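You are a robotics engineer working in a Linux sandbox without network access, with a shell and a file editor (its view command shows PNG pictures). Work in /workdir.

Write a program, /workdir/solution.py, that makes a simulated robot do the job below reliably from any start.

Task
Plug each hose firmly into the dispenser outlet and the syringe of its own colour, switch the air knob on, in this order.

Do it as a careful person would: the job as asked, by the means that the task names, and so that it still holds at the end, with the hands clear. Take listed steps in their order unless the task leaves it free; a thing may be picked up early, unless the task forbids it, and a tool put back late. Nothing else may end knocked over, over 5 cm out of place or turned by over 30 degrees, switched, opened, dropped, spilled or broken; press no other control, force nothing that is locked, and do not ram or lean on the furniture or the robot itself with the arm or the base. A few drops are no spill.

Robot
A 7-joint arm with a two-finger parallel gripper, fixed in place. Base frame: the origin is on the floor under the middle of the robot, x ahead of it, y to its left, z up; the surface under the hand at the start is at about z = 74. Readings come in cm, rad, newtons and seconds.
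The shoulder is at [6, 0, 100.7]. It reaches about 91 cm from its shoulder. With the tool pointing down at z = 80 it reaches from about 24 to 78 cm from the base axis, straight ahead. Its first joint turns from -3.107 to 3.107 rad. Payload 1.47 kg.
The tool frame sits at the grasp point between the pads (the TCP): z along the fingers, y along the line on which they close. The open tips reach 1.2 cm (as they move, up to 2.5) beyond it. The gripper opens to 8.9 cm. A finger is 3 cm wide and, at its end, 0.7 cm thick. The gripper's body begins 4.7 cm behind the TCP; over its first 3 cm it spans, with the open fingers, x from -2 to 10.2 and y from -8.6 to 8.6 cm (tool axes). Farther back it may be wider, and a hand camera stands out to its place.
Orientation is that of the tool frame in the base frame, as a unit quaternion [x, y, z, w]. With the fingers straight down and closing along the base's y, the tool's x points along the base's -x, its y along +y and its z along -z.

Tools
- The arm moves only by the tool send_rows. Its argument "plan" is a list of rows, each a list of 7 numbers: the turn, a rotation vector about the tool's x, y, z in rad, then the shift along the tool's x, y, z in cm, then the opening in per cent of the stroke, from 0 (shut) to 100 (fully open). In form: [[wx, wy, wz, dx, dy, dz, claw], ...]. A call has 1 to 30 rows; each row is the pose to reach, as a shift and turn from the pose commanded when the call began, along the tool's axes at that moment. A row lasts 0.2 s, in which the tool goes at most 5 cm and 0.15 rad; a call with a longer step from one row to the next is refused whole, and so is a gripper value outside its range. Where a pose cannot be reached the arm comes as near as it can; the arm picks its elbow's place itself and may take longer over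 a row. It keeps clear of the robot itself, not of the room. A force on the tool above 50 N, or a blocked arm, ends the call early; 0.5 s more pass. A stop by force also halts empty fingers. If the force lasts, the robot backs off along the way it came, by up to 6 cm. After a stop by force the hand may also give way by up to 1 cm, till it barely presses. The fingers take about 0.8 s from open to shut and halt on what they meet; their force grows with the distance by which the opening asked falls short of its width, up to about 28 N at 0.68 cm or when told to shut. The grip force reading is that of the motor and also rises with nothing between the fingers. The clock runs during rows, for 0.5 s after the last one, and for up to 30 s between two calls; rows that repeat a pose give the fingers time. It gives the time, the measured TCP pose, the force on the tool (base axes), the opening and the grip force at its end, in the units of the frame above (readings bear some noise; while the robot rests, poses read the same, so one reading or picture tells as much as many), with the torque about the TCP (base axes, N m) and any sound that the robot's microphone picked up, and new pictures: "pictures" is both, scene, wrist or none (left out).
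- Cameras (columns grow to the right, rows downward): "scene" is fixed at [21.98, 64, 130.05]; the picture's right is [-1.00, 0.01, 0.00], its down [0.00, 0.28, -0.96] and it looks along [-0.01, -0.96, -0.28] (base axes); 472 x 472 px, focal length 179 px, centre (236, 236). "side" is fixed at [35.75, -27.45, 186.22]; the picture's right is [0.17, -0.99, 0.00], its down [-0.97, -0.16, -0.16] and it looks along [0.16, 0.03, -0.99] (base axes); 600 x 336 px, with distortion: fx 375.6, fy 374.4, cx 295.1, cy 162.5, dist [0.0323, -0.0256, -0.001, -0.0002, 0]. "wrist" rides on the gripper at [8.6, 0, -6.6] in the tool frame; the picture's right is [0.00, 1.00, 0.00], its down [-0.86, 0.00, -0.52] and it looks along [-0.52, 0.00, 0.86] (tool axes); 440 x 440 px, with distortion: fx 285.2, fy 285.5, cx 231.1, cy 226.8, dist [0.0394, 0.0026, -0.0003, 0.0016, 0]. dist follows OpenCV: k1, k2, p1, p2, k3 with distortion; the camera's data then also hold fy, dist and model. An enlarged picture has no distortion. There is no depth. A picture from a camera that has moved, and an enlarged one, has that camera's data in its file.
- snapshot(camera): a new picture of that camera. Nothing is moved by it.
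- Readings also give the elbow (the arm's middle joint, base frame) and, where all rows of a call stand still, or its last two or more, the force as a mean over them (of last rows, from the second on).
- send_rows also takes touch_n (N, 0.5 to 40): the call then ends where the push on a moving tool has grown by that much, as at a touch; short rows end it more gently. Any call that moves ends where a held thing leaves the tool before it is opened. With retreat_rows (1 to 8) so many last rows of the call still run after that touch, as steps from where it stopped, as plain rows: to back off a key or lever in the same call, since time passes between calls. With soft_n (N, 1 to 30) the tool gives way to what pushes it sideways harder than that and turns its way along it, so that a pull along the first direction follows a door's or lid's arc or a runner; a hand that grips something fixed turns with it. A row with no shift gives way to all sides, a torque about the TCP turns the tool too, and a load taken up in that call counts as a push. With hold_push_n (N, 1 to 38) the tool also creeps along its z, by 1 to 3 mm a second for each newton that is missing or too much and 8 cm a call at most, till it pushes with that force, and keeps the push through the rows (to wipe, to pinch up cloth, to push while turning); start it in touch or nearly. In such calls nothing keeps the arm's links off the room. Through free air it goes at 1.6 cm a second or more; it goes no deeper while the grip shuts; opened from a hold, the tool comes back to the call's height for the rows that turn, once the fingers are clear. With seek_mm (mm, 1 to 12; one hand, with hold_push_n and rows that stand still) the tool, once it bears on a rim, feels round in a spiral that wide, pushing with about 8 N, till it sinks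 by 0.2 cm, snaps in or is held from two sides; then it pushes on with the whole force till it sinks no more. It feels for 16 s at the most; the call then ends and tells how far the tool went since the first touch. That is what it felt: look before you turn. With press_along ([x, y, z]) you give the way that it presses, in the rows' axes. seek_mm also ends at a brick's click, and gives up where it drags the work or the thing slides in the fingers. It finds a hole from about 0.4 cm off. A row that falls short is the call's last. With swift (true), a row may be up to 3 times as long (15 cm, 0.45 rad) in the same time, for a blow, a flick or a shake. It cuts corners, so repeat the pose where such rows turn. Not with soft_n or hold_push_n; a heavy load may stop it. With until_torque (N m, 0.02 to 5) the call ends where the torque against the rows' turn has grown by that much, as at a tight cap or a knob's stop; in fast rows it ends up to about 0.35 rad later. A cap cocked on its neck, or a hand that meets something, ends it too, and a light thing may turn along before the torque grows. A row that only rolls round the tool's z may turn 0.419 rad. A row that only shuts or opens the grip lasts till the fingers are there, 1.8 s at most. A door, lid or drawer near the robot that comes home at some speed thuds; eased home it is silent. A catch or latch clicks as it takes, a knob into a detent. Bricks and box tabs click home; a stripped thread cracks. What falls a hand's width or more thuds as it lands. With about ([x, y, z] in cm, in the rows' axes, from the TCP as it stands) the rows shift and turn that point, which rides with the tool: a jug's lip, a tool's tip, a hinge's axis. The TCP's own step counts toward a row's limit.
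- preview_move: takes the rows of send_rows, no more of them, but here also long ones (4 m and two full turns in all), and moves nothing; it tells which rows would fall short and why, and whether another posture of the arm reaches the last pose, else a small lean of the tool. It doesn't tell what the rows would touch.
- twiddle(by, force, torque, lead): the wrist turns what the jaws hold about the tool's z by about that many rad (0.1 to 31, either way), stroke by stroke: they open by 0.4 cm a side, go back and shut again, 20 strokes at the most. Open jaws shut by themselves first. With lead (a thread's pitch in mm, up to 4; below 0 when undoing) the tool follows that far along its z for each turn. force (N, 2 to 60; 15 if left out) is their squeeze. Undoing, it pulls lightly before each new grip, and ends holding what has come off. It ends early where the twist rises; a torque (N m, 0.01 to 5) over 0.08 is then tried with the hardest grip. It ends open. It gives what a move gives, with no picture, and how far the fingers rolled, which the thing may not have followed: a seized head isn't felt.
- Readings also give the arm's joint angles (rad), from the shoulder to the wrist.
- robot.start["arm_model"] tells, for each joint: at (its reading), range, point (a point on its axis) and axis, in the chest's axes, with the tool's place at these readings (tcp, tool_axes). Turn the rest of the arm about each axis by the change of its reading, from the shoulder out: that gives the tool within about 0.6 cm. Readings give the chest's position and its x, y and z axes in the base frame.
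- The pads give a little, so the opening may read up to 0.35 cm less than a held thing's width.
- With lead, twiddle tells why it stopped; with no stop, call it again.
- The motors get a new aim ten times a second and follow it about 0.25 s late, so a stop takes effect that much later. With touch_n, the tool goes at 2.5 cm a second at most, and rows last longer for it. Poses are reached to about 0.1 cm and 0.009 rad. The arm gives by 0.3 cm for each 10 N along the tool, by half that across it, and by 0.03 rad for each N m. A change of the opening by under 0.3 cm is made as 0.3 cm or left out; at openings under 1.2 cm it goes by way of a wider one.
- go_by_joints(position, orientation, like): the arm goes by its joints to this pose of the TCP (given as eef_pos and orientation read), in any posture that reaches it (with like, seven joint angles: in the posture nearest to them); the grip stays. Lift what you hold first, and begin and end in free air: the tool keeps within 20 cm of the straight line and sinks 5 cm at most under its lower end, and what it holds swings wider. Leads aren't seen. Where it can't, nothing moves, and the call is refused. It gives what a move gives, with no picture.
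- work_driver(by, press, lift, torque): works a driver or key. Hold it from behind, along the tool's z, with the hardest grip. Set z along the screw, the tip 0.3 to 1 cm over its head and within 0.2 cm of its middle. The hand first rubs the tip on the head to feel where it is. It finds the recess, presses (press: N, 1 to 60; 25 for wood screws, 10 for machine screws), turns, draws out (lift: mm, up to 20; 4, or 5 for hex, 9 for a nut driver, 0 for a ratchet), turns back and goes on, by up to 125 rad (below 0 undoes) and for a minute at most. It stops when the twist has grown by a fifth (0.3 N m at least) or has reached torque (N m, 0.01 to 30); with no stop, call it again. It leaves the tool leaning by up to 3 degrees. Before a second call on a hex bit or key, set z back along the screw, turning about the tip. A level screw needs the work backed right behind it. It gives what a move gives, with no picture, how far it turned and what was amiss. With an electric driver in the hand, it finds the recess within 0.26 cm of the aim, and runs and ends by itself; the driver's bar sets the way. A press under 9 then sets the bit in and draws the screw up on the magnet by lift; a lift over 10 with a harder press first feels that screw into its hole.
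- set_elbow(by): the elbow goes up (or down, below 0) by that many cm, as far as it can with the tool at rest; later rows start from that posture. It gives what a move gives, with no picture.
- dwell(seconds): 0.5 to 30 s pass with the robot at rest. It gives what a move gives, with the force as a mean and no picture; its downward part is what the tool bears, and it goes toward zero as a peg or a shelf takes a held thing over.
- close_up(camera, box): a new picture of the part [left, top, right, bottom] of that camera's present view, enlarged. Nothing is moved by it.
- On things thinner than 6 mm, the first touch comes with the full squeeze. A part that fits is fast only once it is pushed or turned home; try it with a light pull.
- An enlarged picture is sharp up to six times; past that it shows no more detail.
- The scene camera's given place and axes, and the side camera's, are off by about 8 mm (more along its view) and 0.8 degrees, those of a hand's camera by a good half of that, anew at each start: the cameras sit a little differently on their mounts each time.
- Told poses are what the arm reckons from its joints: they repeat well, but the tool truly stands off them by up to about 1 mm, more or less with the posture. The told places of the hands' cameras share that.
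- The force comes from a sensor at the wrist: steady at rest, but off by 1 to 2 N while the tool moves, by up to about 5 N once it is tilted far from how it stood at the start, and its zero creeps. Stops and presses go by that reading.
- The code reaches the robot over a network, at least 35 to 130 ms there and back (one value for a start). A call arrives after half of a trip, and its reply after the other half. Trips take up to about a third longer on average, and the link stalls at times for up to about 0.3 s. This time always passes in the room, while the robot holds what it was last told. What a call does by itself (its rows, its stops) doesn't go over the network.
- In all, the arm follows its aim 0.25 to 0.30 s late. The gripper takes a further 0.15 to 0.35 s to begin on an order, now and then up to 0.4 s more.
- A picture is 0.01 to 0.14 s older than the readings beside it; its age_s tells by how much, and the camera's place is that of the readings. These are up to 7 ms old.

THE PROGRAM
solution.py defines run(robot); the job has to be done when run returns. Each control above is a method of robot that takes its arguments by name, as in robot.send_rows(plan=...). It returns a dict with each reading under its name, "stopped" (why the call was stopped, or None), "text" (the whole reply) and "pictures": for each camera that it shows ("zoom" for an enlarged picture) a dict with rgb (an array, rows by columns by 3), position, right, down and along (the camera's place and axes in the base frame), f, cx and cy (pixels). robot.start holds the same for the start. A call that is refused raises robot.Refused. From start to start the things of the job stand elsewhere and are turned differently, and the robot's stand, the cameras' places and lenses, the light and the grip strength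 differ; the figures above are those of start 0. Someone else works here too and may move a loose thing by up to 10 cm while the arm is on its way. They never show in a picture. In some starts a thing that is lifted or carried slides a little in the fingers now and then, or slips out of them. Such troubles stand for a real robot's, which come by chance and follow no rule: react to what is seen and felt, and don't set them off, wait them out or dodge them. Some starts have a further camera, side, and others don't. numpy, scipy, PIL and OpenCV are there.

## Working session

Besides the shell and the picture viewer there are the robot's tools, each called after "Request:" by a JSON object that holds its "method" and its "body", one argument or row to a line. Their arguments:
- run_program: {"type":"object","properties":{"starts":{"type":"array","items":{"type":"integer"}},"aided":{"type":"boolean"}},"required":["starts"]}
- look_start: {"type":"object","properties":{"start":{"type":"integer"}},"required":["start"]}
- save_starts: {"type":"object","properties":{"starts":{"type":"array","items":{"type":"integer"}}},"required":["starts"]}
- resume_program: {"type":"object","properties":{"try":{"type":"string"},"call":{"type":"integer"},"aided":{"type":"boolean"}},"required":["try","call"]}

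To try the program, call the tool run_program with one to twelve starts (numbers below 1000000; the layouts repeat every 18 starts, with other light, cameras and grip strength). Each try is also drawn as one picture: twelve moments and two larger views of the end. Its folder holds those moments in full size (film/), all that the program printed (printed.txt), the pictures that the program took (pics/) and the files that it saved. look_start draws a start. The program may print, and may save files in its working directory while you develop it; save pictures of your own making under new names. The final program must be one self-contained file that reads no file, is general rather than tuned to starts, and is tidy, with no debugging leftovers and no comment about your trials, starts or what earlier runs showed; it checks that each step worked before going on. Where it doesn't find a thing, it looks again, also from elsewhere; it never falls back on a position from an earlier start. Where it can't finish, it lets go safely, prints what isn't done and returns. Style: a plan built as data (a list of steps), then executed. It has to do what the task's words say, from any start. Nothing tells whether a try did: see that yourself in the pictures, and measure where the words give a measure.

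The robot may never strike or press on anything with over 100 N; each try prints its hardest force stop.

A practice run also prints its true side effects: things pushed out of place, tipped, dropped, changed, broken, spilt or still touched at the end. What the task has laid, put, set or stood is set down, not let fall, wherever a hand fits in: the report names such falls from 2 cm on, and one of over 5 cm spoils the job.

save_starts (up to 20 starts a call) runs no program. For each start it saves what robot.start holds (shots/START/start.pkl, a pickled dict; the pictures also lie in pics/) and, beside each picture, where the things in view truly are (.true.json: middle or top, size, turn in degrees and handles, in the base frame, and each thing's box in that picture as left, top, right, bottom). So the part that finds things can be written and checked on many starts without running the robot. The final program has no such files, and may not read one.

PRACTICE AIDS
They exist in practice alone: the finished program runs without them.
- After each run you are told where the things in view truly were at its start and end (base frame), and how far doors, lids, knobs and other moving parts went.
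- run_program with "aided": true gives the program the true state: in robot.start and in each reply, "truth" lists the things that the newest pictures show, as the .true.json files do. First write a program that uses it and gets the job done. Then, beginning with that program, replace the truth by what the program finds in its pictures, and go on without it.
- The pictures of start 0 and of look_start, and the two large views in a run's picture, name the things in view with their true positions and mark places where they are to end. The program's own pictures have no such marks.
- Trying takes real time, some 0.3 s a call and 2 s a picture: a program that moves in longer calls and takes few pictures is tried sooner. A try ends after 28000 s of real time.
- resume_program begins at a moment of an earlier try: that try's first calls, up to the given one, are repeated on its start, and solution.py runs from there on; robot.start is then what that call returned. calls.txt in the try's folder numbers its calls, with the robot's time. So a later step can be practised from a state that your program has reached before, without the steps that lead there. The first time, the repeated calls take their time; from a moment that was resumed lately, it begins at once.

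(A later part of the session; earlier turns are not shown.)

```bash
cd /workdir && sed -n 1,420p src/d_job.py
```

```text
# ---------------------------------------------------------------------------- the job

class Job:
    """The steps of the work. Each raises Failed unless it has seen or felt that it worked."""

    # Hand heading, hand pitch and distance of the views that measure the holes.
    OUTLET_VIEWS = [(140, -10, 30), (-140, -10, 30), (-170, -35, 23), (110, -5, 24), (-110, -5, 24),
                    (-165, -15, 26), (165, -15, 26)]
    SYRINGE_VIEWS = [(-170, -25, 20), (-90, 30, 24), (0, 31, 22), (0, 5, 30), (130, 0, 24),
                     (0, 55, 22), (-45, 55, 24), (-130, -15, 22), (30, 50, 24), (-170, -38, 28)]
    PLUG_VIEWS = {'outlet': [(0, 31, 24), (30, 38, 24), (-30, 38, 24)],
                  'syringe': [(-170, -38, 20), (-150, -38, 20), (-178, -30, 24)]}
    CANOPY_VIEWS = [(-80, 55, 36), (0, 5, 36), (40, 45, 38), (-30, 40, 42), (30, 31, 42)]
    # Camera places over the bench (x, y from the end's usual area, height) and hand pitches for finding plugs.
    SEARCH_VIEWS = [(-15, 0, 42, 31), (-6, -9, 38, 31), (-9, 14, 42, 31), (-22, 0, 36, 50), (-15, 0, 55, 31), (2, -5, 40, 15)]
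    # Aims across a socket, tried in turn while the pin lands on the rim.
    AIMS = [(0, 0), (0, 0), (0, 0.25), (0, -0.25), (0.25, 0), (-0.25, 0), (0, 0.45), (0, -0.45)]
    # The pushes on a plug as it is held and from behind.
    PUSHES = (5, 10, 14, 18, 22, 25, 28, 31, 33)
    PUSHES_BEHIND = (8, 15, 22, 27, 31, 35, 38, 41)
    # How far a pin that is in its hole advances at least, from one push to another.
    ENTRY = {(0, 14): 0.08, (0, 18): 0.17, (14, 25): 0.05}
    # Doubt in the pose of a held plug, along and about its axes.
    STEADY = np.array([0.3, 0.05, 0.002, 0.002, 0.002, 0.002])
    SLID = np.array([0.4, 0.05, 0.25, 0.1, 0.01, 0.01])
    SWUNG = np.array([0.4, 0.05, 0.25, 0.1, 0.1, 0.01])
    SEATED = np.array([0.4, 0.08, 0.08, 0.3, 0.04, 0.04])
    # The widest gap under a plug that counts as home.
    FLUSH = 0.22

    def __init__(self, robot):
        self.arm = Arm(robot)
        self.eye = Eye(self.arm)
        self.bench = self.pilot = None
        self.overviews = []     # the wide views in which the station was found
        self.held = None        # the pose of the plug in the fingers, in the tool frame
        self.match = 0.0        # how well that pose fitted the picture when the plug was taken
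        self.taken_at = None    # where the hand took it
        self.tried = []         # the grips that the hand has set out for
        self.air_on = False

    # -- finding the station

    def overview(self, bearing):
        arm = self.arm
        spot = arm.chain.shoulder * [1, 1, 0] + 52 * towards(bearing) + TABLE * UP
        pose = self.eye.aimed(spot, 55, attitude(bearing, 40 * DEG))
        posture = arm.chain.posture(pose)
        if posture is None:
            raise Failed('the arm cannot look over the bench')
        if not arm.swing(pose, posture):
            arm.move(pose)
        return self.eye.look()

    def find_station(self):
        """Look round for the dispenser's knob and the three syringes."""
        arm, views = self.arm, []
        arm.move(arm.pose + max(0.0, TABLE + 44 - arm.pose.p[2]) * UP)
        bearing = arm.chain.bearing(arm.pose.p)
        for turn in (0, 35, -35, 70, -60):
            views.append(self.overview(bearing + turn * DEG))
            self.eye.balance(views[-1])
            knobs = find_knobs(views[-1])
            if knobs:
                bearing = arm.chain.bearing(views[-1].on_level(knobs[0][0], TABLE + 11))
                break
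        views = views[-1:]
        for turn in (-12, -30, 6, 24, -45):
            views.append(self.overview(bearing + turn * DEG))
            if len(views) == 2:
                self.eye.balance(views[-1])
            knobs = triangulate([(view, knob) for view in views for knob, _ in find_knobs(view)])
            holes = {colour: [hole for hole in self.holes_in(views, colour) if knobs and hole[2] > knobs[0][2] - 2]
                     for colour in COLOURS}
            syringes = row_of_three(holes)
            note('station', turn, knobs[:1], syringes)  # DEV
            if syringes:
                self.bench = Bench(knobs[0], syringes, arm.chain.shoulder)
                self.pilot, self.overviews = Pilot(arm, self.bench), views
                return
        raise Failed('the dispenser and the syringes were not found')

    @staticmethod
    def holes_in(views, colour):
        return triangulate([(view, pixel) for view in views for pixel in find_holes(view, colour)[:6]])

    def view_from(self, points, heading, pitch, distance, margin=3.0):
        """A picture of points from that side, or None where the arm cannot get there."""
        pose = self.eye.aimed(np.reshape(points, (-1, 3)).mean(0), distance, self.bench.attitude(heading * DEG, pitch * DEG), above=0.15)
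        if not (self.pilot.admits(pose, self.arm.width, 2.0) and self.pilot.reaches(pose, self.arm.width)):
            note('   no view', heading, pitch, distance)  # DEV
            return None
        self.pilot.go(pose)
        return self.eye.look(points, margin)

    def views_of(self, points, places, most=6):
        return list(itertools.islice(filter(None, (self.view_from(points, *place) for place in places)), most))

    def measure_holes(self):
        """Find the outlets, then fit the six holes and the camera's mount to views from all sides."""
        bench = self.bench
        panel = bench.frame([[bench.front, y, TABLE + 4.5] for y in (-10, 6)])
        views = self.views_of(panel, self.OUTLET_VIEWS)
        outlets = row_of_three({colour: [hole for hole in self.holes_in(views, colour)
                                         if hole[2] < bench.knob[2] and np.linalg.norm(hole - bench.knob) < 20]
                                for colour in COLOURS})
        if outlets is None:
            raise Failed('the outlets were not found')
        bench.sockets += [Socket('outlet', colour, hole) for colour, hole in outlets.items()]
        views += self.views_of([socket.hole for socket in bench.of('syringe')], self.SYRINGE_VIEWS) + self.overviews
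        found = {(view, colour): find_holes(view, colour) for view in views for colour in COLOURS}
        holes = np.array([socket.hole for socket in bench.sockets])
        for tolerance in (2.0, 0.2):
            sightings = []
            for view, (index, socket) in itertools.product(views, enumerate(bench.sockets)):
                facing = unit(holes[index] - view.camera.p) @ bench.way_in(socket)
                near = [pixel for pixel in found[view, socket.colour]
                        if np.linalg.norm(pixel - view.project(holes[index])) < tolerance * view.scale(holes[index])]
                sightings += [(view, index, pixel) for pixel in near[:1] if facing > 0.3]
            counts = np.bincount([index for _, index, _ in sightings], minlength=len(holes))
            if counts.min() < 2:
                raise Failed('not every hole could be measured')
            self.eye.mount, holes = adjust(sightings, holes)
            note('adjust', counts, self.eye.mount[:3], self.eye.mount[3:] / DEG)  # DEV
        for socket, hole in zip(bench.sockets, holes):
            socket.hole = hole
        bench.settle()
        self.measure_knob()
        note('holes', bench.heading / DEG, bench.knob, '\n', bench.frame.local(holes).T)  # DEV
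        pickle.dump((self.eye.mount, self.eye.gain, bench.knob, [(s.kind, s.colour, s.hole) for s in bench.sockets]), open('cal.pkl', 'wb'))  # DEV

    def measure_knob(self):
        """Place the knob's top exactly, from two sides."""
        sightings = []
        for place in ((0, 18, 22), (0, 44, 22), (50, 20, 24), (-50, 20, 24)):
            view = self.view_from(self.bench.knob, *place, margin=5.0)
            sightings += [(view, knob) for knob, _ in find_knobs(view)[:1]] if view else []
            found = triangulate(sightings)
            if found:
                self.bench.knob = found[0]
                self.bench.settle()
                return
        raise Failed('the knob could not be measured')

    # -- finding and freeing plugs

    def look_down(self, x, y, height, pitch=31):
        """A picture of the table from that place over the bench, or None where the arm cannot get there."""
        for back in (0, 5, 10):
            axes = self.bench.attitude(0, (pitch + back) * DEG)
            pose = Pose(self.bench.frame([x - back, y, TABLE + height]) - axes @ self.eye.seat.p, axes)
            if self.pilot.admits(pose, STROKE, 2.0):
                self.pilot.go(pose)
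                self.arm.open_to(STROKE)
                return self.bench.hide(self.eye.look())
        return None

    def locate(self, socket):
        """The loose plug that belongs into socket (None where none lies in sight), and a view of the table there."""
        bench, partner = self.bench, self.bench.partner(socket)
        own, other = [np.mean([bench.frame.local(s.hole)[1] for s in bench.of(kind)]) for kind in (socket.kind, partner.kind)]
        side, sights = np.sign(own - other), []
        for view in filter(None, (self.look_down(x, own + (8 - y) * side, *rest) for x, y, *rest in self.SEARCH_VIEWS)):
            plugs = find_plugs(view, socket.colour)
            plug = max(plugs, key=lambda plug: side * bench.frame.local(plug.p)[1], default=None)
            if plug and (partner.plugged or len(plugs) > 1 or side * (bench.frame.local(plug.p)[1] - (own + other) / 2) > 0):
                return plug, view
            sights.append((plug, view))
        if not sights:
            raise Failed('the arm cannot look at the table')
        return max(sights, key=lambda sight: (sight[0] is not None, sight[1].mask(socket.colour).sum()))

    def survey(self, socket):
        """Find where the hoses of the other syringes hang."""
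        bench = self.bench
        colours = [other.colour for other in bench.of('syringe') if other.plugged and other.colour != socket.colour]
        area = np.array([other.hole for other in bench.sockets]) * [1, 1, 0] + (TABLE + 9) * UP - 9 * bench.frame.R[:, 0]
        views = self.views_of(area, [(*place, 30.0) for place in self.CANOPY_VIEWS], 3) if colours else []
        self.pilot.canopy = Canopy(bench, views, colours)
        if colours: cv2.imwrite(f'canopy_{int(self.arm.clock):04d}.png', cv2.resize(np.uint8(np.clip(self.pilot.canopy.top[::-1, ::-1] - TABLE, 0, 25) * 10), None, fx=4, fy=4, interpolation=0))  # DEV

    def has_room(self, grip, margin=0.25):
        """Whether the hand can come down to grip, with that margin to the dispenser and the rack."""
        pose = grip.pose()
        return (self.bench.gap(pose(hand_points(grip.opening)), self.bench.boxes()) > margin
                and self.pilot.admits(pose, grip.opening, 0.25)
                and self.pilot.passable([pose, pose + 3 * UP, self.hover(pose)], grip.opening, 0.5)
                and self.pilot.reaches(self.hover(pose), grip.opening))

    def is_free(self, grip, tangle):
        """Whether grip takes nothing else with it, and has not come to nothing twice already."""
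        return sum(grip.resembles(other) for other in self.tried) < 2 and tangle.spares(grip)

    def ready(self, socket, plug, pitch, margin=0.25):
        """Whether the hand has room to take a plug that lies so, and to lift it towards socket."""
        grip = plug_grip(plug, STYLES[socket.kind], pitch)
        pose = grip.pose()
        aloft = socket.hole * [1, 1, 0] + self.pilot.HIGH * UP - 10 * self.bench.frame.R[:, 0]
        return (not self.pilot.canopy.covers(np.linspace(plug.p + 4 * UP, aloft, 40))
                and not self.pilot.snags([self.hover(pose), pose], grip.opening, depth=10.1) and self.has_room(grip, margin))

    def pitch_for(self, socket, plug, view):
        """The best pitch at which to take plug to socket as it lies, or None."""
        style, tangle = STYLES[socket.kind], Tangle(view, socket.colour, plug)
        return next((pitch for pitch in style.pick_pitches
                     if self.is_free(plug_grip(plug, style, pitch), tangle) and self.ready(socket, plug, pitch)), None)

    @staticmethod
    def hover(pose):
        return pose + 11 * unit(0.3 * UP - pose.R[:, 2])

    def in_front(self, plug):
        """Whether the plug lies where its hose cannot run behind the syringes."""
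        local, columns = self.bench.frame.local(plug.p), np.array(self.bench.columns)
        return local[0] < self.bench.front - 3.5 or local[1] > columns[:, 1, 1].max() + 6

    def unthread(self, rank):
        """Bring the plug for a syringe out in front of the rack."""
        self.free(self.bench.ranked('syringe')[rank], to_take=False)

    def free(self, socket, to_take=True):
        """Shift the plug for socket until it lies in front and ready to be taken.

        Gives its pose, the pitch at which to take it and a close view of it.
        """
        crossed = 0
        for _ in range(14):
            self.survey(socket)
            plug, view = self.locate(socket)
            if plug: note(self.arm.clock, 'free', socket, self.bench.frame.local(plug.p), round(wrap(heading_of(plug.R[:, 0]) - self.bench.heading) / DEG), self.in_front(plug), to_take and [(self.is_free(plug_grip(plug, STYLES[socket.kind], p), Tangle(view, socket.colour, plug)), bool(self.ready(socket, plug, p))) for p in STYLES[socket.kind].pick_pitches])  # DEV
            try:
                if plug is None:
                    moved = self.draw_out(socket, view)
                elif not self.in_front(plug):
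                    moved = self.shift(socket, plug, view) or self.shift_other_end(socket, plug)
                elif not to_take:
                    return None
                elif socket.kind == 'syringe' and crossed < 3 and self.uncross(socket, view):
                    moved, crossed = True, crossed + 1
                else:
                    close = self.bench.hide(self.eye.look(plug.p, margin=4.0))
                    plug = fit_resting([close], socket.colour, plug)
                    pitch = self.pitch_for(socket, plug, view)
                    if pitch is not None:
                        return plug, pitch, close
                    moved = self.shift(socket, plug, view) or self.shift_other_end(socket, plug)
                if not moved:
                    raise Failed(f'the {socket.colour} hose cannot be reached')
            except Mishap:
                note('   mishap', repr(__import__('sys').exc_info()[1]))  # DEV
                self.let_go()
        raise Failed(f'the {socket.colour} plug could not be laid free')

    def uncross(self, socket, view):
        """Bring a plug to the front whose hose lies over the one for socket, and would be wound round it."""
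        bench = self.bench
        hose = bench.frame.local(view.on_level(np.argwhere(view.mask(socket.colour))[:, ::-1], TABLE + HOSE / 2))
        for other in bench.of('syringe'):
            for plug in find_plugs(view, other.colour) if other is not socket and not other.plugged else []:
                local = bench.frame.local(plug.p)
                gaps = np.linalg.norm(hose - local, axis=1)
                if gaps.min() > 14 or hose[gaps.argmin(), 0] > local[0] + 1:
                    continue
                if (self.ends_on_top(view, plug, other.colour, socket.colour)
                        and self.shift(other, plug, view, behind=hose[gaps < gaps.min() + 10, 0].min() - 5)):
                    return True
        return False

    def ends_on_top(self, view, plug, colour, other):
        """Whether the hose of plug lies over the other one where the two cross nearest to plug."""
        meetings, seen = find_meetings(view, colour, other), []
        for point in sorted(meetings, key=lambda point: np.linalg.norm(point - plug.p)):
            if any(np.linalg.norm(point - middle) < 4 for middle in seen):
                continue
            seen.append(point)
            close = self.bench.hide(self.eye.look(point, margin=9.0))
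            over, under = [[np.linalg.norm(crossing - plug.p) for crossing in find_crossings(close, *pair)]
                           for pair in ((other, colour), (colour, other))]
            note('   crossings', colour, other, self.bench.frame.local(plug.p), self.bench.frame.local(point), np.array(over), np.array(under))  # DEV
            if over or under:
                return min(over, default=np.inf) < min(under, default=np.inf)
        return False

    def grips_on_hose(self, socket, view, end):
        partner = self.bench.partner(socket)
        return hose_grips([(point, heading) for point, heading in find_hose(view, socket.colour)
                           if not (partner.plugged and np.linalg.norm(point - partner.hole) < 13)], end)

    def shift(self, socket, plug, view, behind=np.inf):
        """Draw plug onto open table, if possible no farther in than behind. False where there is no way to."""
        tangle = Tangle(view, socket.colour, plug)

        def goals(grip):
            near = np.linalg.norm(grip.spot - plug.p) < 7
            return self.resting_places(socket, plug, grip, tangle, behind) if near else self.pulls(plug.p, grip)

        return self.drag(spare_grips(plug) + self.grips_on_hose(socket, view, plug.p), goals, tangle)

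    def shift_other_end(self, socket, plug):
        """Pull plug along by the far end of its hose."""
        partner = self.bench.partner(socket)
        end, view = (None, None) if partner.plugged else self.locate(partner)
        if end is None:
            return False
        grips = spare_grips(end) + self.grips_on_hose(socket, view, end.p)
        grips.sort(key=lambda grip: np.linalg.norm(grip.spot - plug.p) // 6)
        return self.drag(grips, lambda grip: self.pulls(plug.p, grip), Tangle(view, socket.colour, end))

    def draw_out(self, socket, view):
        """Pull at a hose whose plug is hidden or does not lie on the table."""
        unseen = lying(socket.hole, 0.0)
        note('   draw out', socket)  # DEV
        return self.drag(self.grips_on_hose(socket, view, unseen.p), lambda grip: self.pulls(unseen.p, grip), Tangle(view, socket.colour, unseen))

    def drag(self, grips, goals, tangle):
        """Take the first of grips that serves, and lay what it holds at one of its goals."""
        arm, pilot = self.arm, self.pilot
        for grip in grips:
            start = grip.pose()
            if not self.is_free(grip, tangle) or pilot.snags([self.hover(start), start], grip.opening) or not self.has_room(grip):
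                continue
            for route in filter(None, (self.drag_route(grip, goal) for goal in itertools.islice(goals(grip), 8))):
                note('   shift', self.bench.frame.local(grip.spot), round(wrap(grip.heading - self.bench.heading) / DEG), round(grip.pitch / DEG), grip.thickness, grip.height, self.bench.frame.local(route[-1].p) - self.bench.frame.local(start.p), len(route))  # DEV
                self.tried.append(grip)
                arm.open_to(grip.opening)
                pilot.go(self.hover(start))
                self.take(grip)
                arm.move(*route[1:-1], pace=1.0, touch_n=9)
                arm.slide(route[-1] + 0.1 * UP, pace=0.5, touch_n=3)
                self.let_go()
                return True
        return False

    def drag_route(self, grip, goal):
        """A free way for the hand from grip to goal, or None."""
        bench, start = self.bench, grip.pose()
        depth = bench.frame.local(grip.spot)[0] - bench.front
        out = start + 0.7 * UP - max(0.0, depth + 6) * bench.frame.R[:, 0]
        detours = [[start + bench.frame.R @ [-depth - far, side, 4]] for far in (14, 18, 22) for side in (0, 6)]
        if self.pilot.admits(goal, grip.opening, 0.5):
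            for detour in [[]] + detours * bool(self.pilot.canopy.top.any()):
                route = [start, start + 0.7 * UP, out, out + 2 * UP, *detour, goal + 3 * UP, goal]
                if not self.pilot.snags(route, grip.opening) and self.pilot.passable(route[:-1], grip.opening, 0.5):
                    return route
        return None

    def pulls(self, end, grip):
        """Where the hand may stop when it pulls the distant end of a hose along."""
        bench = self.bench
        away = bench.frame.R.T @ unit(grip.spot - end)
        for depth, pull in itertools.product((16, 13), (11, 6, 0) if self.pilot.canopy.top.any() else (4, 0)):
            shift = np.array([min(bench.front - depth - bench.frame.local(grip.spot)[0], 0), pull * away[1], 0])
            if np.linalg.norm(shift) > 3:
                yield grip.pose() + bench.frame.R @ shift

    def resting_places(self, socket, plug, grip, tangle, behind):
        """Where the hand may end when it shifts a plug with that grip, the best place first."""
        bench, style, partner = self.bench, STYLES[socket.kind], self.bench.partner(socket)
        spot, by_hose, places = bench.frame.local(grip.spot), grip.thickness == HOSE, []
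        turn = 0.0 if by_hose else np.clip(wrap(bench.heading + style.rest_heading - heading_of(plug.R[:, 0])), -1.0, 1.0)
        patch = np.array([[x, y, -0.5] for x in np.arange(-3, 3.1, 0.25) for y in np.arange(-3.2, 3.3, 0.25)])
        trail = np.array([[x, y, -0.5] for x in np.arange(-13, -3, 0.25) for y in np.arange(-2, 2.1, 0.25)])
        lane = bench.frame.local(socket.hole)[1] - 6 if socket.kind == 'syringe' and partner.plugged else np.inf
        for x, y in itertools.product(bench.front - np.arange(7, 22, 1.5), np.arange(min(0, lane - spot[1]) - 7.5, 8, 1.5)):
            shift = bench.frame.R @ [x - spot[0], y, 0]
            motion = Pose(grip.spot + shift, spin(turn * UP)) * Pose(-grip.spot, np.eye(3))
            laid = motion * plug
            local = bench.frame.local(laid.p)
            taut = partner.plugged and np.linalg.norm(laid.p - partner.hole) > max(42, np.linalg.norm(plug.p - partner.hole))
            if np.linalg.norm(shift) > 2.5 and not taut and local[0] < bench.front - 6.5:
                crowding = 3 * tangle.share(tangle.others, laid(patch)) + tangle.view.sample(tangle.plugs, laid(trail)).mean()
                pushing = max(0.0, -shift @ plug.R[:, 0]) / 4 + (max(0.0, shift @ plug.R[:, 0]) if by_hose else 0.0)
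                misplaced = 8 * max(0.0, local[0] - behind) + max(0.0, local[1] - lane)
                places.append((100 * crowding + 0.3 * np.linalg.norm(shift) + pushing + misplaced, motion))
        motions = [motion for _, motion in sorted(places, key=lambda pair: pair[0])[:100]]
        if socket.kind == 'syringe' and not partner.plugged:
            yield from (motion * grip.pose() for motion in motions if self.pilot.admits(motion * grip.pose(), grip.opening, 1.2))
        for pitch, trailing in [(pitch, True) for pitch in style.pick_pitches] + [(style.pick_pitches[0], False)]:
            for motion in motions:
                laid = motion * plug
                sprung = lying(laid.p, heading_of(laid.p - plug([-14, 0, 0])), tilt_of(plug))
                if (not trailing or self.ready(socket, sprung, pitch, 0.6)) and self.ready(socket, laid, pitch, 1.2):
                    yield motion * grip.pose()

    # -- taking and leaving

    def take(self, grip):
        """From the hover over a grip: come down, shut the fingers and check what they hold."""
        arm, pose = self.arm, grip.pose()
        arm.open_to(grip.opening)
        arm.move(pose + 3 * UP)
        arm.slide(pose - (grip.thickness == HOSE) * 0.15 * UP, pace=0.45, touch_n=3)
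        note('   down', arm.pose.p - pose.p, arm.force)  # DEV
        if arm.pose.p[2] > pose.p[2] + 0.35:
            self.tried.append(grip)
            raise Mishap('the fingers came down on something')
        if arm.stopped:
            arm.nudge(0.04 * UP)
        arm.open_to(0)
        self.taken_at = arm.pose
        note('   width', arm.width)  # DEV
        if not grip.thickness - 0.35 < arm.width < grip.thickness + 0.45:
            raise Mishap('the fingers did not get a clean hold')

    def let_go(self):
        """Open the fingers and lift them clear."""
        self.held = self.taken_at = None
        self.arm.open_to(3.2)
        self.arm.slide(self.arm.pose + 3 * UP, pace=1.0)

    def pick(self, socket):
        """Take the plug for socket off the table."""
        plug, pitch, close = self.free(socket)
        style = STYLES[socket.kind]
        grip = plug_grip(plug, style, pitch)
        self.tried.append(grip)
        if not self.pilot.reaches(self.hover(grip.pose()), self.arm.width):
            self.arm.open_to(grip.opening)
```

```bash
cd /workdir && sed -n 420,830p src/d_job.py
```

```text
            self.arm.open_to(grip.opening)
        self.pilot.go(self.hover(grip.pose()))
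        view = self.bench.hide(self.eye.look(plug.p, margin=6.0))
        near = [pose for pose in find_plugs(view, socket.colour) if np.linalg.norm(pose.p - plug.p) < 2.5]
        if not near:
            raise Mishap('the plug is no longer where it was')
        note('   relook', near[0].p - plug.p, near[0].R[:, 0] @ plug.R[:, 0], [(t['centre'], t['yaw']) for t in self.eye.truth or [] if t['name'] == socket.colour + ' hose plug'], near[0].p, heading_of(near[0].R[:, 0]) / DEG - 90)  # DEV
        plug = fit_resting([close, view], socket.colour, near[0])
        grip = plug_grip(plug, style, pitch)
        narrow = replace(grip, opening=grip.opening - 0.3)
        if not (Tangle(view, socket.colour, plug).spares(narrow) and self.has_room(narrow)):
            self.tried += 2 * [plug_grip(plug, style, other) for other in style.pick_pitches]
            raise Mishap('the plug does not lie free')
        self.take(grip)
        self.held = self.between_pads(self.arm.pose.inverse() * plug)
        self.held, self.match = self.fit_held(self.view_of_hand(socket.colour), socket.colour, self.held, self.STEADY)
        if self.match < 0.92:
            raise Mishap('the plug does not sit as it should')

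    def put_back(self):
        """Lay a held plug down where it was taken, and free the hand."""
        arm = self.arm
        try:
            if self.held is not None and arm.width > 0.2:
                if np.linalg.norm(arm.pose.p - self.taken_at.p) > 4:
                    self.carry(self.taken_at + 3 * UP)
                arm.slide(self.taken_at, pace=0.5, touch_n=3)
        except Mishap:
            note('   put back:', repr(__import__('sys').exc_info()[1]))  # DEV
            self.lower()
        self.let_go()

    def lower(self):
        """Take the hand back from the sockets and down until it meets something."""
        arm, bench = self.arm, self.bench
        back = max(0.0, bench.frame.local(arm.pose.p)[0] - bench.front + 12)
        arm.slide(arm.pose + UP, arm.pose + UP - back * bench.frame.R[:, 0], pace=1.0, touch_n=12)
        lowest = arm.pose(hand_points(round(arm.width, 1)))[:, 2].min()
        arm.slide(arm.pose - (lowest - TABLE - 0.5) * UP, pace=0.5, touch_n=4)

    def ways(self, low, high):
        """Ways for a held plug from low over the table to high before a socket, the plainest first."""
        bench, ways = self.bench, []
        turning = self.arm.chain.line(low, high, 100, 0.05)
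        for back, rise in itertools.product((6, 10, 3), (3, 7)):
            before = high + bench.frame.R @ [-back, 0, rise if high.p[2] < TABLE + 12 else rise - 3]
            ways.append((abs(back - 6) + rise, [before]))
            for share, x, y, z in itertools.product((0.15, 0.5, 0.85), (-8, -4, 0, 4), (0, 5, 10), (-3, 2)):
                middle = Pose((low.p + before.p) / 2 + bench.frame.R @ [x, y, z], turning[int(share * len(turning))].R)
                ways.append((abs(back - 6) + rise + 3 + abs(x) + y + 6 * abs(share - 0.5), [middle, before]))
        return [[low, *way, high] for _, way in sorted(ways, key=lambda pair: pair[0])]

    def carry(self, goal):
        """Bring the held plug to goal, by a way in front of the dispenser and the rack."""
        arm = self.arm
        start = arm.pose + max(0.0, TABLE + 5.5 - arm.pose.p[2]) * UP
        if np.linalg.norm(goal.p - self.taken_at.p) < 4:
            routes = [way[::-1] for way in self.ways(goal, start)]
        else:
            routes = self.ways(start, goal)
        for margin, route in itertools.product((1.2, 0.5), routes):
            if self.pilot.passable(route, arm.width, margin, self.held):
                note('   carry', routes.index(route), [self.bench.frame.local(p.p) for p in route])  # DEV
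                return arm.move(*route, pace=2.0, turn=0.08)
        raise Mishap('there is no free way for the plug')

    @staticmethod
    def between_pads(held):
        """The nearest pose of a plug that two flat pads allow."""
        return Pose(held.p * [1, 0, 1], aligning(held.R[:, 0], unit(held.R[:, 0] * [1, 0, 1])) @ held.R)

    def view_of_hand(self, colour):
        """A picture of the held plug, with the fingers blanked out."""
        view = self.eye.look((self.arm.pose * self.held)(np.vstack([PLUG_BODY, PLUG_PIN])), margin=0.9)
        width = self.arm.width
        finger = corners((-1.6, width / 2 - 0.1, -3), (1.6, 2.5, reach_of_fingers(width)))
        for side in (1, -1):
            view.hidden |= view.outline(self.eye.hand_in(view)(finger * [1, side, 1]))
        view.hidden |= view.image.max(2) < 25
        view.fill_glare(colour, 1.2 * view.scale(self.arm.pose(self.held.p)))
        return view

    def fit_held(self, view, colour, guess, spread):
        hand = self.eye.hand_in(view)
        pose, match = fit_plug(view, colour, hand * guess, spread)
        change = (hand * self.held).inverse() * pose  # DEV
        note('   inspect', change.p, spin_of(change.R) / DEG, round(match, 3), self.arm.width, 'tip', change([TIP, 0, 0]) - [TIP, 0, 0])  # DEV
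        pickle.dump((view.image.astype(np.float16), view.focal, view.centre, view.camera.p, view.camera.R, (hand * self.held).p, (hand * self.held).R, pose.p, pose.R, colour, self.arm.width, hand.p, hand.R), open(f'hand_{int(self.arm.clock):04d}.pkl', 'wb'))  # DEV
        return self.between_pads(hand.inverse() * pose), match

    def inspect(self, colour):
        """How the plug sits in the fingers now: as it was taken, or as it is seen to have slid."""
        if self.arm.width < 1.3:
            raise Mishap('the plug has slipped out')
        view = self.view_of_hand(colour)
        held, match = self.fit_held(view, colour, self.held, self.STEADY)
        if np.linalg.norm(held.p - self.held.p) < 0.07 and match > self.match - 0.025:
            return self.held
        rolls = (0.0,) if self.arm.width > 1.64 else (0.5, 0.25, -0.25)
        guess = held
        for spread, pitches in ((self.SLID, (0,)), (self.SWUNG, (0, -0.2, 0.2))):
            fits = [self.fit_held(view, colour, guess.varied(np.array([0, 0, 0, roll, pitch, 0])), spread)
                    for roll in rolls for pitch in pitches]
            held, match = max(fits, key=lambda fit: fit[1])
            if match > self.match - 0.015:
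                break
        strayed = np.linalg.norm(held([TIP, 0, 0]) - self.held([TIP, 0, 0]))
        if match < 0.93 or abs(self.held.local(held.p)[2]) > 0.6 or strayed > 0.75:
            raise Mishap('the plug has slid too far in the fingers')
        return held

    # -- plugging in

    def lined_up(self, socket, held, gap, aim=(0, 0)):
        """The hand's pose that has the pin in line with socket, that far before it."""
        style, way = STYLES[socket.kind], self.bench.way_in(socket)
        axes = self.bench.attitude(style.heading, style.pitch)
        axes = aligning(axes @ held.R[:, 0], way) @ axes
        target = socket.hole - gap * way + self.bench.seated(socket).R @ [0, *aim]
        return Pose(target - axes @ held([TIP, 0, 0]), axes)

    def bear(self, way, force, tip, start, zero, yielding):
        """One step towards pushing tip with that force along way, with the hand turned as at start.

        Across way, the hand either yields to what it feels or keeps to the line that it started on.
        """
        arm = self.arm
        lacking, lever, drift = -force * way - (arm.force - zero), arm.pose.R @ tip, np.zeros(3)
        if not yielding:
            lacking, drift = (lacking @ way) * way, np.cross(way, np.cross(arm.pose(tip) - start(tip), way))
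        give = -arm.chain.compliance(arm.joints) @ np.r_[lacking, np.cross(lever / 100, lacking)]
        righting = 0.6 * spin_of(start.R @ arm.pose.R.T)
        arm.nudge(100 * give[:3] - np.cross(righting, lever) - drift, give[3:] + righting)
        note('     ', force, self.bench.frame.R.T @ (arm.force - zero), self.bench.frame.R.T @ (arm.pose(tip) - self.dbg), arm.width)  # DEV
        return arm.pose(tip)

    def rock(self, way, reach):
        """Go to and fro across way, which frees a pin that is cocked in its hole."""
        arm = self.arm
        across = reach * unit(np.cross(way, arm.pose.R[:, 1]))
        arm.send([arm.pose + np.sin(phase) * across for phase in np.linspace(0, 2 * np.pi, 13)[1:]] + [arm.pose] * 2)

    def blocked(self, depths):
        """Whether the depths reached under each push tell of a pin that stands on the rim."""
        return any(depths[high] - depths[low] < least for (low, high), least in self.ENTRY.items() if high in depths)

    def push(self, way, tip, forces, travel, entering):
        """Feel forward, then push harder step by step.

        Gives 'home' once the plug has snapped in and holds a light pull, 'rim' where the pin finds no
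        hole and 'stiff' where the fingers slip or the forces run out. It ends with no load on the hand.
        """
        arm, outcome = self.arm, 'stiff'
        arm.nudge()
        zero, start, aimed = arm.force, arm.pose, arm.pose(tip)
        arm.sounds = ''
        for _ in range(7):
            if (zero - arm.force) @ way > 1.8:
                break
            arm.nudge(0.17 * way)
        else:
            return 'rim'
        touch, depths = arm.pose(tip), {0: 0.0}
        note('      touch', self.bench.frame.R.T @ (arm.force - zero), self.bench.frame.R.T @ (touch - self.dbg))  # DEV
        for force in forces:
            point = self.bear(way, force, tip, start, zero, yielding=entering)
            if not entering and force > 28 and 'snap' not in arm.sounds and not arm.stopped:
                self.rock(way, 0.35 if force < 33 else 0.6)
                note('      rocked', self.bench.frame.R.T @ (arm.force - zero), self.bench.frame.R.T @ (arm.pose(tip) - self.dbg), arm.width)  # DEV
            depths[force], astray = (point - touch) @ way, np.linalg.norm(np.cross(point - aimed, way))
            if force == 10:
                aimed = point
            if 'snap' in arm.sounds:
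                outcome = 'home'
            elif entering and (self.blocked(depths) or astray > (0.45 if force <= 10 else 0.36) or arm.width < 1.3):
                outcome = 'rim'
            if outcome != 'stiff' or depths[force] > travel or astray > 0.7 or arm.stopped:
                break
        for force in (force - 3, 4, 0) if outcome == 'home' else (4, 0):
            self.bear(way, force, tip, start, zero, yielding=entering or force < 10)
        if 'snap' not in arm.sounds:
            return outcome
        for force in (-4, 0):
            self.bear(way, force, tip, start, zero, yielding=True)
        return 'stiff' if 'pop' in arm.sounds else 'home'

    def insert(self, socket):
        """Push the held plug into socket and let go of it."""
        arm, way = self.arm, self.bench.way_in(socket)
        self.dbg = socket.hole  # DEV
        self.carry(self.lined_up(socket, self.held, 2.5))
        for aim in self.AIMS:
            held = self.inspect(socket.colour)
            pose = self.lined_up(socket, held, 0.3, aim)
            if not self.pilot.admits(pose + 0.8 * way, arm.width, 0.0):
                raise Mishap('the hand has no room at the socket')
            arm.move(pose - 0.8 * way, pose, pace=0.8, turn=0.05)
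            arm.nudge(pose.p - arm.pose.p)
            firm = np.linalg.norm(held.p - self.held.p) < 0.3
            outcome = self.push(way, held([TIP, 0, 0]), self.PUSHES if firm else self.PUSHES[:4], 0.65, entering=True)
            note(arm.clock, 'insert', socket, aim, outcome)  # DEV
            if outcome != 'rim':
                break
            arm.move(arm.pose - 2.5 * way, pace=0.5)
        else:
            raise Mishap('the pin does not find the hole')
        self.held = self.taken_at = None
        socket.state = 'home' if outcome == 'home' else 'started'
        arm.open_to(3.2)

    def push_from_behind(self, socket):
        """Take the ferrule of a plug that is part way in, and push on the plug's shoulder. Gives the outcome."""
        arm, style, way = self.arm, STYLES[socket.kind], self.bench.way_in(socket)
        axes = self.bench.attitude(style.heading, style.shoulder_pitch)
        corner = axes @ [PAD, 0, reach_of_fingers(0.8)]
        past = unit(axes[:, 2] - (axes[:, 2] @ way) * way)
        beside = Pose(socket.hole - (BODY - 1.05) * way + 0.1 * past - corner, axes)
        if np.linalg.norm(beside.p - arm.pose.p) > 3:
            upright = Pose(beside.p, self.bench.attitude(style.heading, style.pitch))
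            self.pilot.go(self.hover(upright))
            arm.open_to(3.2)
            arm.move(upright - 4 * upright.R[:, 2])
        arm.move(beside, pace=0.8, turn=0.06)
        for back in (1.8, 1.45):
            pose = beside - back * way
            arm.move(pose, pace=0.8)
            arm.nudge(pose.p - arm.pose.p)
            arm.open_to(0)
            note('   ferrule', arm.width)  # DEV
            if arm.width > 0.5:
                break
            arm.open_to(3.2)
        else:
            return 'rim'
        self.dbg = socket.hole  # DEV
        outcome = self.push(way, arm.pose.local(socket.hole), self.PUSHES_BEHIND, 1.0, entering=False)
        note(arm.clock, 'behind', socket, outcome)  # DEV
        arm.open_to(3.2)
        if outcome == 'home':
            socket.state = 'home'
        return outcome

    def withdraw(self, socket):
        """Back the open fingers away from the plug in socket."""
        style = STYLES[socket.kind]
        upright = Pose(self.arm.pose.p, self.bench.attitude(style.heading, style.pitch))
        self.arm.slide(upright - 4 * upright.R[:, 2], self.hover(upright), pace=1.5)

    def examine(self, socket, pressed=False):
        """Look at socket, and correct its state where the pictures show the plug standing off or absent.

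        A plug that was not heard to snap in counts as home only if it is flush and was pressed with full force.
        """
        seated, gaps = self.bench.seated(socket), []
        for place in self.PLUG_VIEWS[socket.kind]:
            view = self.view_from(seated.p, *place)
            if view is None:
                continue
            view.hide_hose(socket.colour, seated.p)
            view.hidden |= view.outline(seated(corners((1.0, -2.0, -2.0), (4.0, 2.0, 2.0)))) | (view.image.max(2) < 25)
            fits = [fit_plug(view, socket.colour, seated.varied(np.array([-0.1, 0, 0, roll, 0, 0])), self.SEATED) for roll in (0, 0.5)]
            pose, match = max(fits, key=lambda fit: fit[1])
            note('   gap', socket, seated.local(pose.p), round(match, 2))  # DEV
            pickle.dump((view.image.astype(np.float16), view.focal, view.centre, view.camera.p, view.camera.R, seated.p, seated.R, pose.p, pose.R, socket.colour, 0), open(f'gap_{int(self.arm.clock):04d}.pkl', 'wb'))  # DEV
            gap = -seated.local(pose.p)[0]
            if match > 0.7 and gap < PIN + 0.1:
                gaps.append(gap)
                if gap < self.FLUSH:
                    break
        if gaps:
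            socket.state = 'home' if min(gaps) < self.FLUSH and (pressed or socket.state == 'home') else 'started'
        elif self.bare(socket):
            socket.state = 'empty'

    def bare(self, socket):
        """Whether the hole of socket is to be seen."""
        for place in (self.OUTLET_VIEWS if socket.kind == 'outlet' else self.SYRINGE_VIEWS)[:3]:
            view = self.view_from(socket.hole, *place)
            for pixel in find_holes(view, socket.colour) if view else []:
                if np.linalg.norm(pixel - view.project(socket.hole)) < 0.3 * view.scale(socket.hole):
                    return True
        return False

    def plug_in(self, kind, rank):
        """Bring a plug of its colour home in a socket."""
        socket, reason = self.bench.ranked(kind)[rank], 'it stays short of home'
        for _ in range(10):
            if socket.state == 'home':
                return
            try:
                if socket.state == 'empty':
                    self.pick(socket)
                    self.insert(socket)
                pressed = socket.state == 'started' and self.push_from_behind(socket) == 'stiff'
                self.withdraw(socket)
                if socket.state == 'started':
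                    self.examine(socket, pressed)
            except Mishap as mishap:
                note(self.arm.clock, 'MISHAP', mishap)  # DEV
                reason, was_there = str(mishap), np.linalg.norm(self.arm.pose.p - socket.hole) < 9
                self.put_back()
                if was_there or socket.plugged:
                    self.examine(socket)
        if socket.state != 'home':
            raise Failed(f'no plug is in the {socket}: {reason}')

    def check_plugs(self):
        """Look at all six plugs and put right those that are not home."""
        for _ in range(3):
            for socket in self.bench.sockets:
                self.examine(socket)
            if all(socket.state == 'home' for socket in self.bench.sockets):
                return
            for kind, rank in itertools.product(STYLES, range(len(COLOURS))):
                self.plug_in(kind, rank)

    # -- the air

    def turn_left(self):
        """The clockwise turn that the white bar on the knob still lacks to point at ON."""
        knob = self.bench.knob
        for place in ((0, 31, 22), (30, 31, 26), (-30, 25, 26)):
            view = self.view_from(knob, *place)
            if view is None:
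                continue
            top = view.outline([knob + 1.4 * towards(angle) for angle in np.arange(0, 6.3, 0.2)])
            light = view.image.min(2)
            bright = top & (light > (np.percentile(light[top], 99) + np.median(light[top])) / 2)
            bar = view.on_level(max(blobs(bright, 1), key=len, default=np.zeros((3, 2))), knob[2])
            _, extents, axes = np.linalg.svd(bar - bar.mean(0), full_matrices=False)
            if extents[0] > 2.5 * extents[1] and np.linalg.norm(bar.mean(0) - knob) > 0.3:
                heading = heading_of(axes[0] * np.sign(axes[0] @ (bar.mean(0) - knob)))
                return wrap(heading - self.bench.heading - self.bench.ON)
        raise Failed('the bar on the knob is not to be seen')

    def switch_on(self):
        """Turn the knob clockwise until its bar points at ON."""
        arm, bench = self.arm, self.bench
        loose = [str(socket) for socket in bench.sockets if socket.state != 'home']
        if loose:
            raise Failed('the air stays off, for no plug is home in the ' + ', '.join(loose))
        left = self.turn_left()
        for _ in range(4):
            pose = Pose(bench.knob + (reach_of_fingers(3.0) - 1.0) * UP, bench.attitude(left / 2, 0))
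            self.pilot.go(pose + 5 * UP)
            arm.open_to(5.0)
            arm.move(pose, pace=0.5, touch_n=4)
            arm.open_to(0)
            note('   knob width', arm.width, arm.force, left / DEG)  # DEV
            arm.slide(Pose(arm.pose.p, spin(-(left + 3 * DEG) * UP) @ arm.pose.R), turn=0.06, until_torque=1.0)
            note('   turned', arm.reply['ft_torque'], arm.force, arm.stopped)  # DEV
            arm.open_to(5.0)
            arm.move(arm.pose + 5 * UP, pace=1.5)
            left = self.turn_left()
            note('   left', left / DEG)  # DEV
            if left < 4 * DEG:
                self.air_on = True
                return
        raise Failed('the knob does not reach ON')

    def stand_clear(self):
        self.pilot.go(self.pilot.hub() + 8 * UP)


# ---------------------------------------------------------------------------- the plan

@dataclass(frozen=True)
class Step:
    aim: str
    action: object
    arguments: tuple = ()
    vital: bool = False     # nothing after it can be done without it


def make_plan():
    ranks = list(enumerate(('first', 'second', 'third')))
    return [Step('find the dispenser and the syringes', Job.find_station, vital=True),
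            Step('measure the holes and the knob', Job.measure_holes, vital=True),
            *[Step(f'bring the plug for the {name} syringe to the front', Job.unthread, (rank,)) for rank, name in ranks],
            *[Step(f'plug the {name} {kind}', Job.plug_in, (kind, rank)) for kind in STYLES for rank, name in ranks],
            Step('check all plugs', Job.check_plugs),
            Step('switch the air on', Job.switch_on),
            Step('take the hand clear', Job.stand_clear)]


def perform(job, step):
    """Do one step, again after a mishap. Gives None, or why it could not be done."""
    for _ in range(3):
        try:
            return step.action(job, *step.arguments)
        except Failed as failure:
            note(job.arm.clock, 'FAILED', step.aim, failure)  # DEV
            reason = failure
        with suppress(Failed):
            job.put_back()
        if not isinstance(reason, Mishap):
            break
    return reason


def run(robot):
    job, plan, undone = Job(robot), make_plan(), []
    for index, step in enumerate(plan):
        reason = perform(job, step)
        if reason is not None:
            undone.append(f'{step.aim} ({reason})')
            if step.vital:
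                undone += [later.aim for later in plan[index + 1:]]
                break
    if not job.air_on:
        print('Not done:', *undone, sep='\n  ')
```

```bash
cd /workdir && ls runs | tail -15 && cat lg2.sh && d=$(ls -d runs/042_*85*) && ls $d | head -30 && grep -v '^      \|blob\|^    ' $d/log.txt | cut -c1-220 | head -150
```

```text
039_start105
040_start105
041_start105
042_start123
042_start141
042_start58
042_start59
042_start62
042_start63
042_start64
042_start65
042_start66
042_start68
042_start73
042_start85
#!/bin/bash
for d in "$@"; do echo "== $d"; grep -v '^      \|blob' $d/log.txt | sed 's/the commanded pose.*//' | grep "free \|MISHAP\|mishap\|FAILED\|refused\|shift \|rim\|left the\|draw out\|its limit\|put back\|resting.*, [1-9][0-9]*)\]" | sed 's/np.True_/T/g; s/np.False_/F/g; s/np.float64//g' | cut -c1-130; done
cal.pkl
calls.txt
canopy_0477.png
canopy_0501.png
canopy_0564.png
film
film.png
gap_0515.pkl
gap_0518.pkl
gap_0521.pkl
gap_0525.pkl
gap_0528.pkl
gap_0532.pkl
gap_0537.pkl
gap_0543.pkl
gap_0549.pkl
hand_0092.pkl
hand_0098.pkl
hand_0147.pkl
hand_0155.pkl
hand_0203.pkl
hand_0209.pkl
hand_0428.pkl
hand_0437.pkl
log.txt
pics
printed.txt
solution.py
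station -12 [array([46.67, 44.78, 84.95])] {'red': array([62.96, 22.22, 88.49]), 'yellow': array([67.61, 17.57, 88.46]), 'green': array([58.31, 26.83, 88.54])}
adjust [6 6 6 4 4 4] [-0.23  0.46  0.29] [ 0.28  0.16 -0.43] miss [0.02 0.05]
adjust [6 6 6 4 4 4] [-0.23  0.46  0.29] [ 0.28  0.16 -0.43] miss [0.02 0.05]
holes 45.47855825246163 [46.4  44.92 84.67] 
 [[ -4.83  -4.83  -4.83  -4.67  -4.67  -4.67]
 [-27.37 -33.88 -20.87   3.43  -2.37  -8.18]
 [ 88.51  88.52  88.49  78.56  78.58  78.6 ]]
76.0 free green syringe [-21.25 -28.7   74.78] -103 True False
76.0 free red syringe [-21.35 -41.08  74.81] -100 True False
76.0 free yellow syringe [-13.69 -47.4   74.78] -80 True False
79.1 free green outlet [-12.04  18.69  74.77] 80 True [(True, True)]
   resting 0.992 [(np.float64(0.992), 0)]
   relook [0.05 0.07 0.1 ] 0.9999974945730008 [] [24.72 49.52 74.85] 35.26815955759804
   resting 0.991 [(np.float64(0.991), 0)]
   down [ 0.03  0.03 -0.01] [0.  0.  0.4]
   width 1.68
   inspect [-0.04 -0.02  0.  ] [0.   0.01 0.01] 0.994 1.68 tip [-0.04 -0.02 -0.  ]
   carry 0 [array([-12.1 ,  17.58,  79.5 ]), array([-16.48,  -8.18,  83.71]), array([-10.48,  -8.18,  80.71])]
   inspect [ 0.14 -0.01 -0.  ] [ 0.   -0.01 -0.  ] 0.944 1.52 tip [ 0.14 -0.01 -0.  ]
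   inspect [ 0.03  0.01 -0.26] [32.68 -0.1  -0.03] 0.995 1.52 tip [ 0.03  0.   -0.25]
   inspect [ 0.02  0.   -0.28] [32.36 -0.05 -0.01] 0.997 1.52 tip [ 0.02  0.   -0.28]
   inspect [ 0.02 -0.   -0.3 ] [-26.31  -0.06   0.18] 0.996 1.52 tip [ 0.02  0.   -0.3 ]
   ! 118.5 None ['heard: snap']
125.2 insert green outlet (0, 0) home
133.7 free yellow outlet [-29.59  -1.8   74.77] 116 True [(True, True)]
   resting 0.981 [(np.float64(0.981), 0)]
   relook [-0.18  0.07  0.1 ] 0.9999765603231491 [] [26.78 22.64 74.85] 70.37738767769054
   resting 0.985 [(np.float64(0.985), 0)]
   down [-0.03 -0.07  0.  ] [-0.4  0.   0.7]
   width 1.68
   inspect [-0.05 -0.01  0.  ] [0.01 0.01 0.03] 0.994 1.68 tip [-0.05 -0.01 -0.  ]
   carry 0 [array([-29.16,  -2.66,  79.5 ]), array([-16.49,  -2.37,  83.72]), array([-10.49,  -2.37,  80.72])]
   inspect [-0.01 -0.   -0.  ] [ 0.01 -0.    0.05] 0.995 1.72 tip [-0.01 -0.   -0.  ]
   ! 174.5 None ['heard: snap']
181.2 insert yellow outlet (0, 0) home
190.6 free red outlet [-13.89   6.9   74.75] 82 True [(True, True)]
   resting 0.989 [(np.float64(0.989), 0)]
   relook [-0.01  0.04  0.1 ] 0.999990766468597 [] [31.75 39.91 74.85] 37.01122325526309
   resting 0.989 [(np.float64(0.989), 0)]
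   down [-0.03 -0.    0.04] [-0.8  0.   0.1]
   width 1.72
   inspect [ 0.01 -0.02  0.  ] [-0.    0.01 -0.02] 0.994 1.72 tip [ 0.01 -0.03 -0.  ]
   carry 0 [array([-14.03,   5.86,  79.5 ]), array([-16.51,   3.43,  83.72]), array([-10.51,   3.43,  80.72])]
   inspect [-0.01 -0.01 -0.  ] [0.   0.   0.01] 0.999 1.68 tip [-0.01 -0.01 -0.  ]
233.8 insert red outlet (0, 0) stiff
   ferrule 0.75
   ! 254.4 None ['heard: snap']
261.0 behind red outlet home
271.1 free green syringe [-21.25 -29.27  74.75] -94 True [(False, True), (False, True), (False, True)]
   crossings red green [-20.59 -38.13  74.79] [-20.71 -31.04  74.45] [] []
   crossings red green [-20.59 -38.13  74.79] [-18.9  -14.03  74.45] [] []
   crossings red green [-20.59 -38.13  74.79] [-20.07 -10.11  74.45] [] []
   resting 0.992 [(np.float64(0.992), 0)]
   shift [-21.2  -29.27  74.75] -79 12 1.732 0.1 [-3.91  0.07  0.  ] 6
   down [-0.04  0.02  0.  ] [-0.9  0.2  0.2]
   width 1.72
300.1 free green syringe [-25.41 -30.46  74.76] -89 True [(False, True), (False, True), (False, True)]
   crossings red green [-19.69 -36.42  74.8 ] [-24.25 -31.28  74.45] [] []
   crossings red green [-19.69 -36.42  74.8 ] [-25.12 -27.35  74.45] [] []
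   crossings red green [-19.69 -36.42  74.8 ] [-21.38 -15.8   74.45] [25.76] [25.99]
   shift [-20.04 -35.82  74.8 ] -45 -15 1.732 0.1 [-5.07  6.16  0.  ] 6
   down [ 0.03 -0.    0.01] [-0.6 -0.2  0. ]
   width 1.79
   ! 320.2 stopped in row 5: the force on the tool changed by as much as was asked; the commanded pose now lies on the row's line, as far along as the tool got []
329.5 free green syringe [-25.28 -30.47  74.77] -91 True [(False, True), (False, True), (False, True)]
   crossings red green [-25.77 -35.21  74.76] [-25.73 -32.15  74.45] [] []
   crossings red green [-25.77 -35.21  74.76] [-25.65 -24.14  74.45] [13.77] []
   shift [-25.77 -35.21  74.76] -83 25 1.732 0.1 [3.45 0.   0.  ] 6
   down [0.02 0.   0.  ] [-0.2 -0.2  0.2]
   width 1.68
358.1 free green syringe [-25.35 -30.55  74.75] -93 True [(False, True), (False, True), (True, True)]
   crossings red green [-22.45 -35.59  74.8 ] [-24.49 -32.07  74.45] [ 6.95 11.74] []
   shift [-22.45 -35.59  74.8 ] -73 25 1.732 0.1 [-2.92  1.49  0.  ] 6
   down [-0.03  0.02  0.09] [-0.7 -0.2  0.3]
   width 1.68
386.0 free green syringe [-25.22 -30.43  74.77] -89 True [(False, True), (False, True), (False, True)]
   resting 0.989 [(np.float64(0.989), 0)]
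   shift [-25.2  -30.42  74.75] -92 0 1.732 0.51 [2.87 0.   0.  ] 6
   down [-0.01  0.06 -0.05] [-0.4 -0.3  0.4]
   width 1.68
413.9 free green syringe [-22.56 -30.65  74.76] -77 True [(True, True), (True, True), (True, True)]
   resting 0.991 [(np.float64(0.991), 0)]
   relook [0.01 0.17 0.1 ] 0.9997939090188219 [] [52.44  7.52 74.85] -122.1717350954697
   resting 0.991 [(np.float64(0.991), 0)]
   down [0.05 0.06 0.07] [-0.6 -0.3 -0.6]
   width 1.68
   inspect [ 0.   -0.01  0.  ] [0.   0.01 0.01] 0.995 1.68 tip [ 0.   -0.01 -0.  ]
   carry 0 [array([-22.7, -29. ,  79.5]), array([-12.93, -21.24,  94.83]), array([ -6.93, -21.24,  94.83])]
   inspect [-0.01 -0.01  0.  ] [ 0.    0.02 -0.  ] 0.994 1.68 tip [-0.01 -0.01 -0.  ]
   ! 453.4 None ['heard: snap']
460.3 insert green syringe (0, 0) home
   via hub
   draw out red syringe
487.0 FAILED plug the second syringe the red hose cannot be reached
505.8 free yellow syringe [-11.36 -36.71  74.74] -109 True [(True, False), (True, False), (True, False)]
   resting 0.987 [(np.float64(0.987), 0)]
505.8 FAILED plug the third syringe the yellow hose cannot be reached
   gap red syringe [ 1.39  0.06 -0.04] 0.0
   gap red syringe [ 1.38  0.06 -0.07] 0.0
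   gap red syringe [ 1.06  0.04 -0.04] 0.0
   gap yellow syringe [ 1.4   0.06 -0.04] 0.0
   no view -150 -38 20
   gap yellow syringe [ 1.04  0.04 -0.04] 0.0
   gap green syringe [ 0.05 -0.03  0.02] 0.99
   gap red outlet [ 0.09  0.01 -0.  ] 1.0
   gap yellow outlet [ 0.03 -0.02 -0.01] 1.0
   gap green outlet [-0.02  0.03  0.  ] 1.0
   draw out red syringe
576.3 FAILED check all plugs the red hose cannot be reached
580.1 FAILED switch the air on the air stays off, for no plug is home in the red syringe, yellow syringe
```

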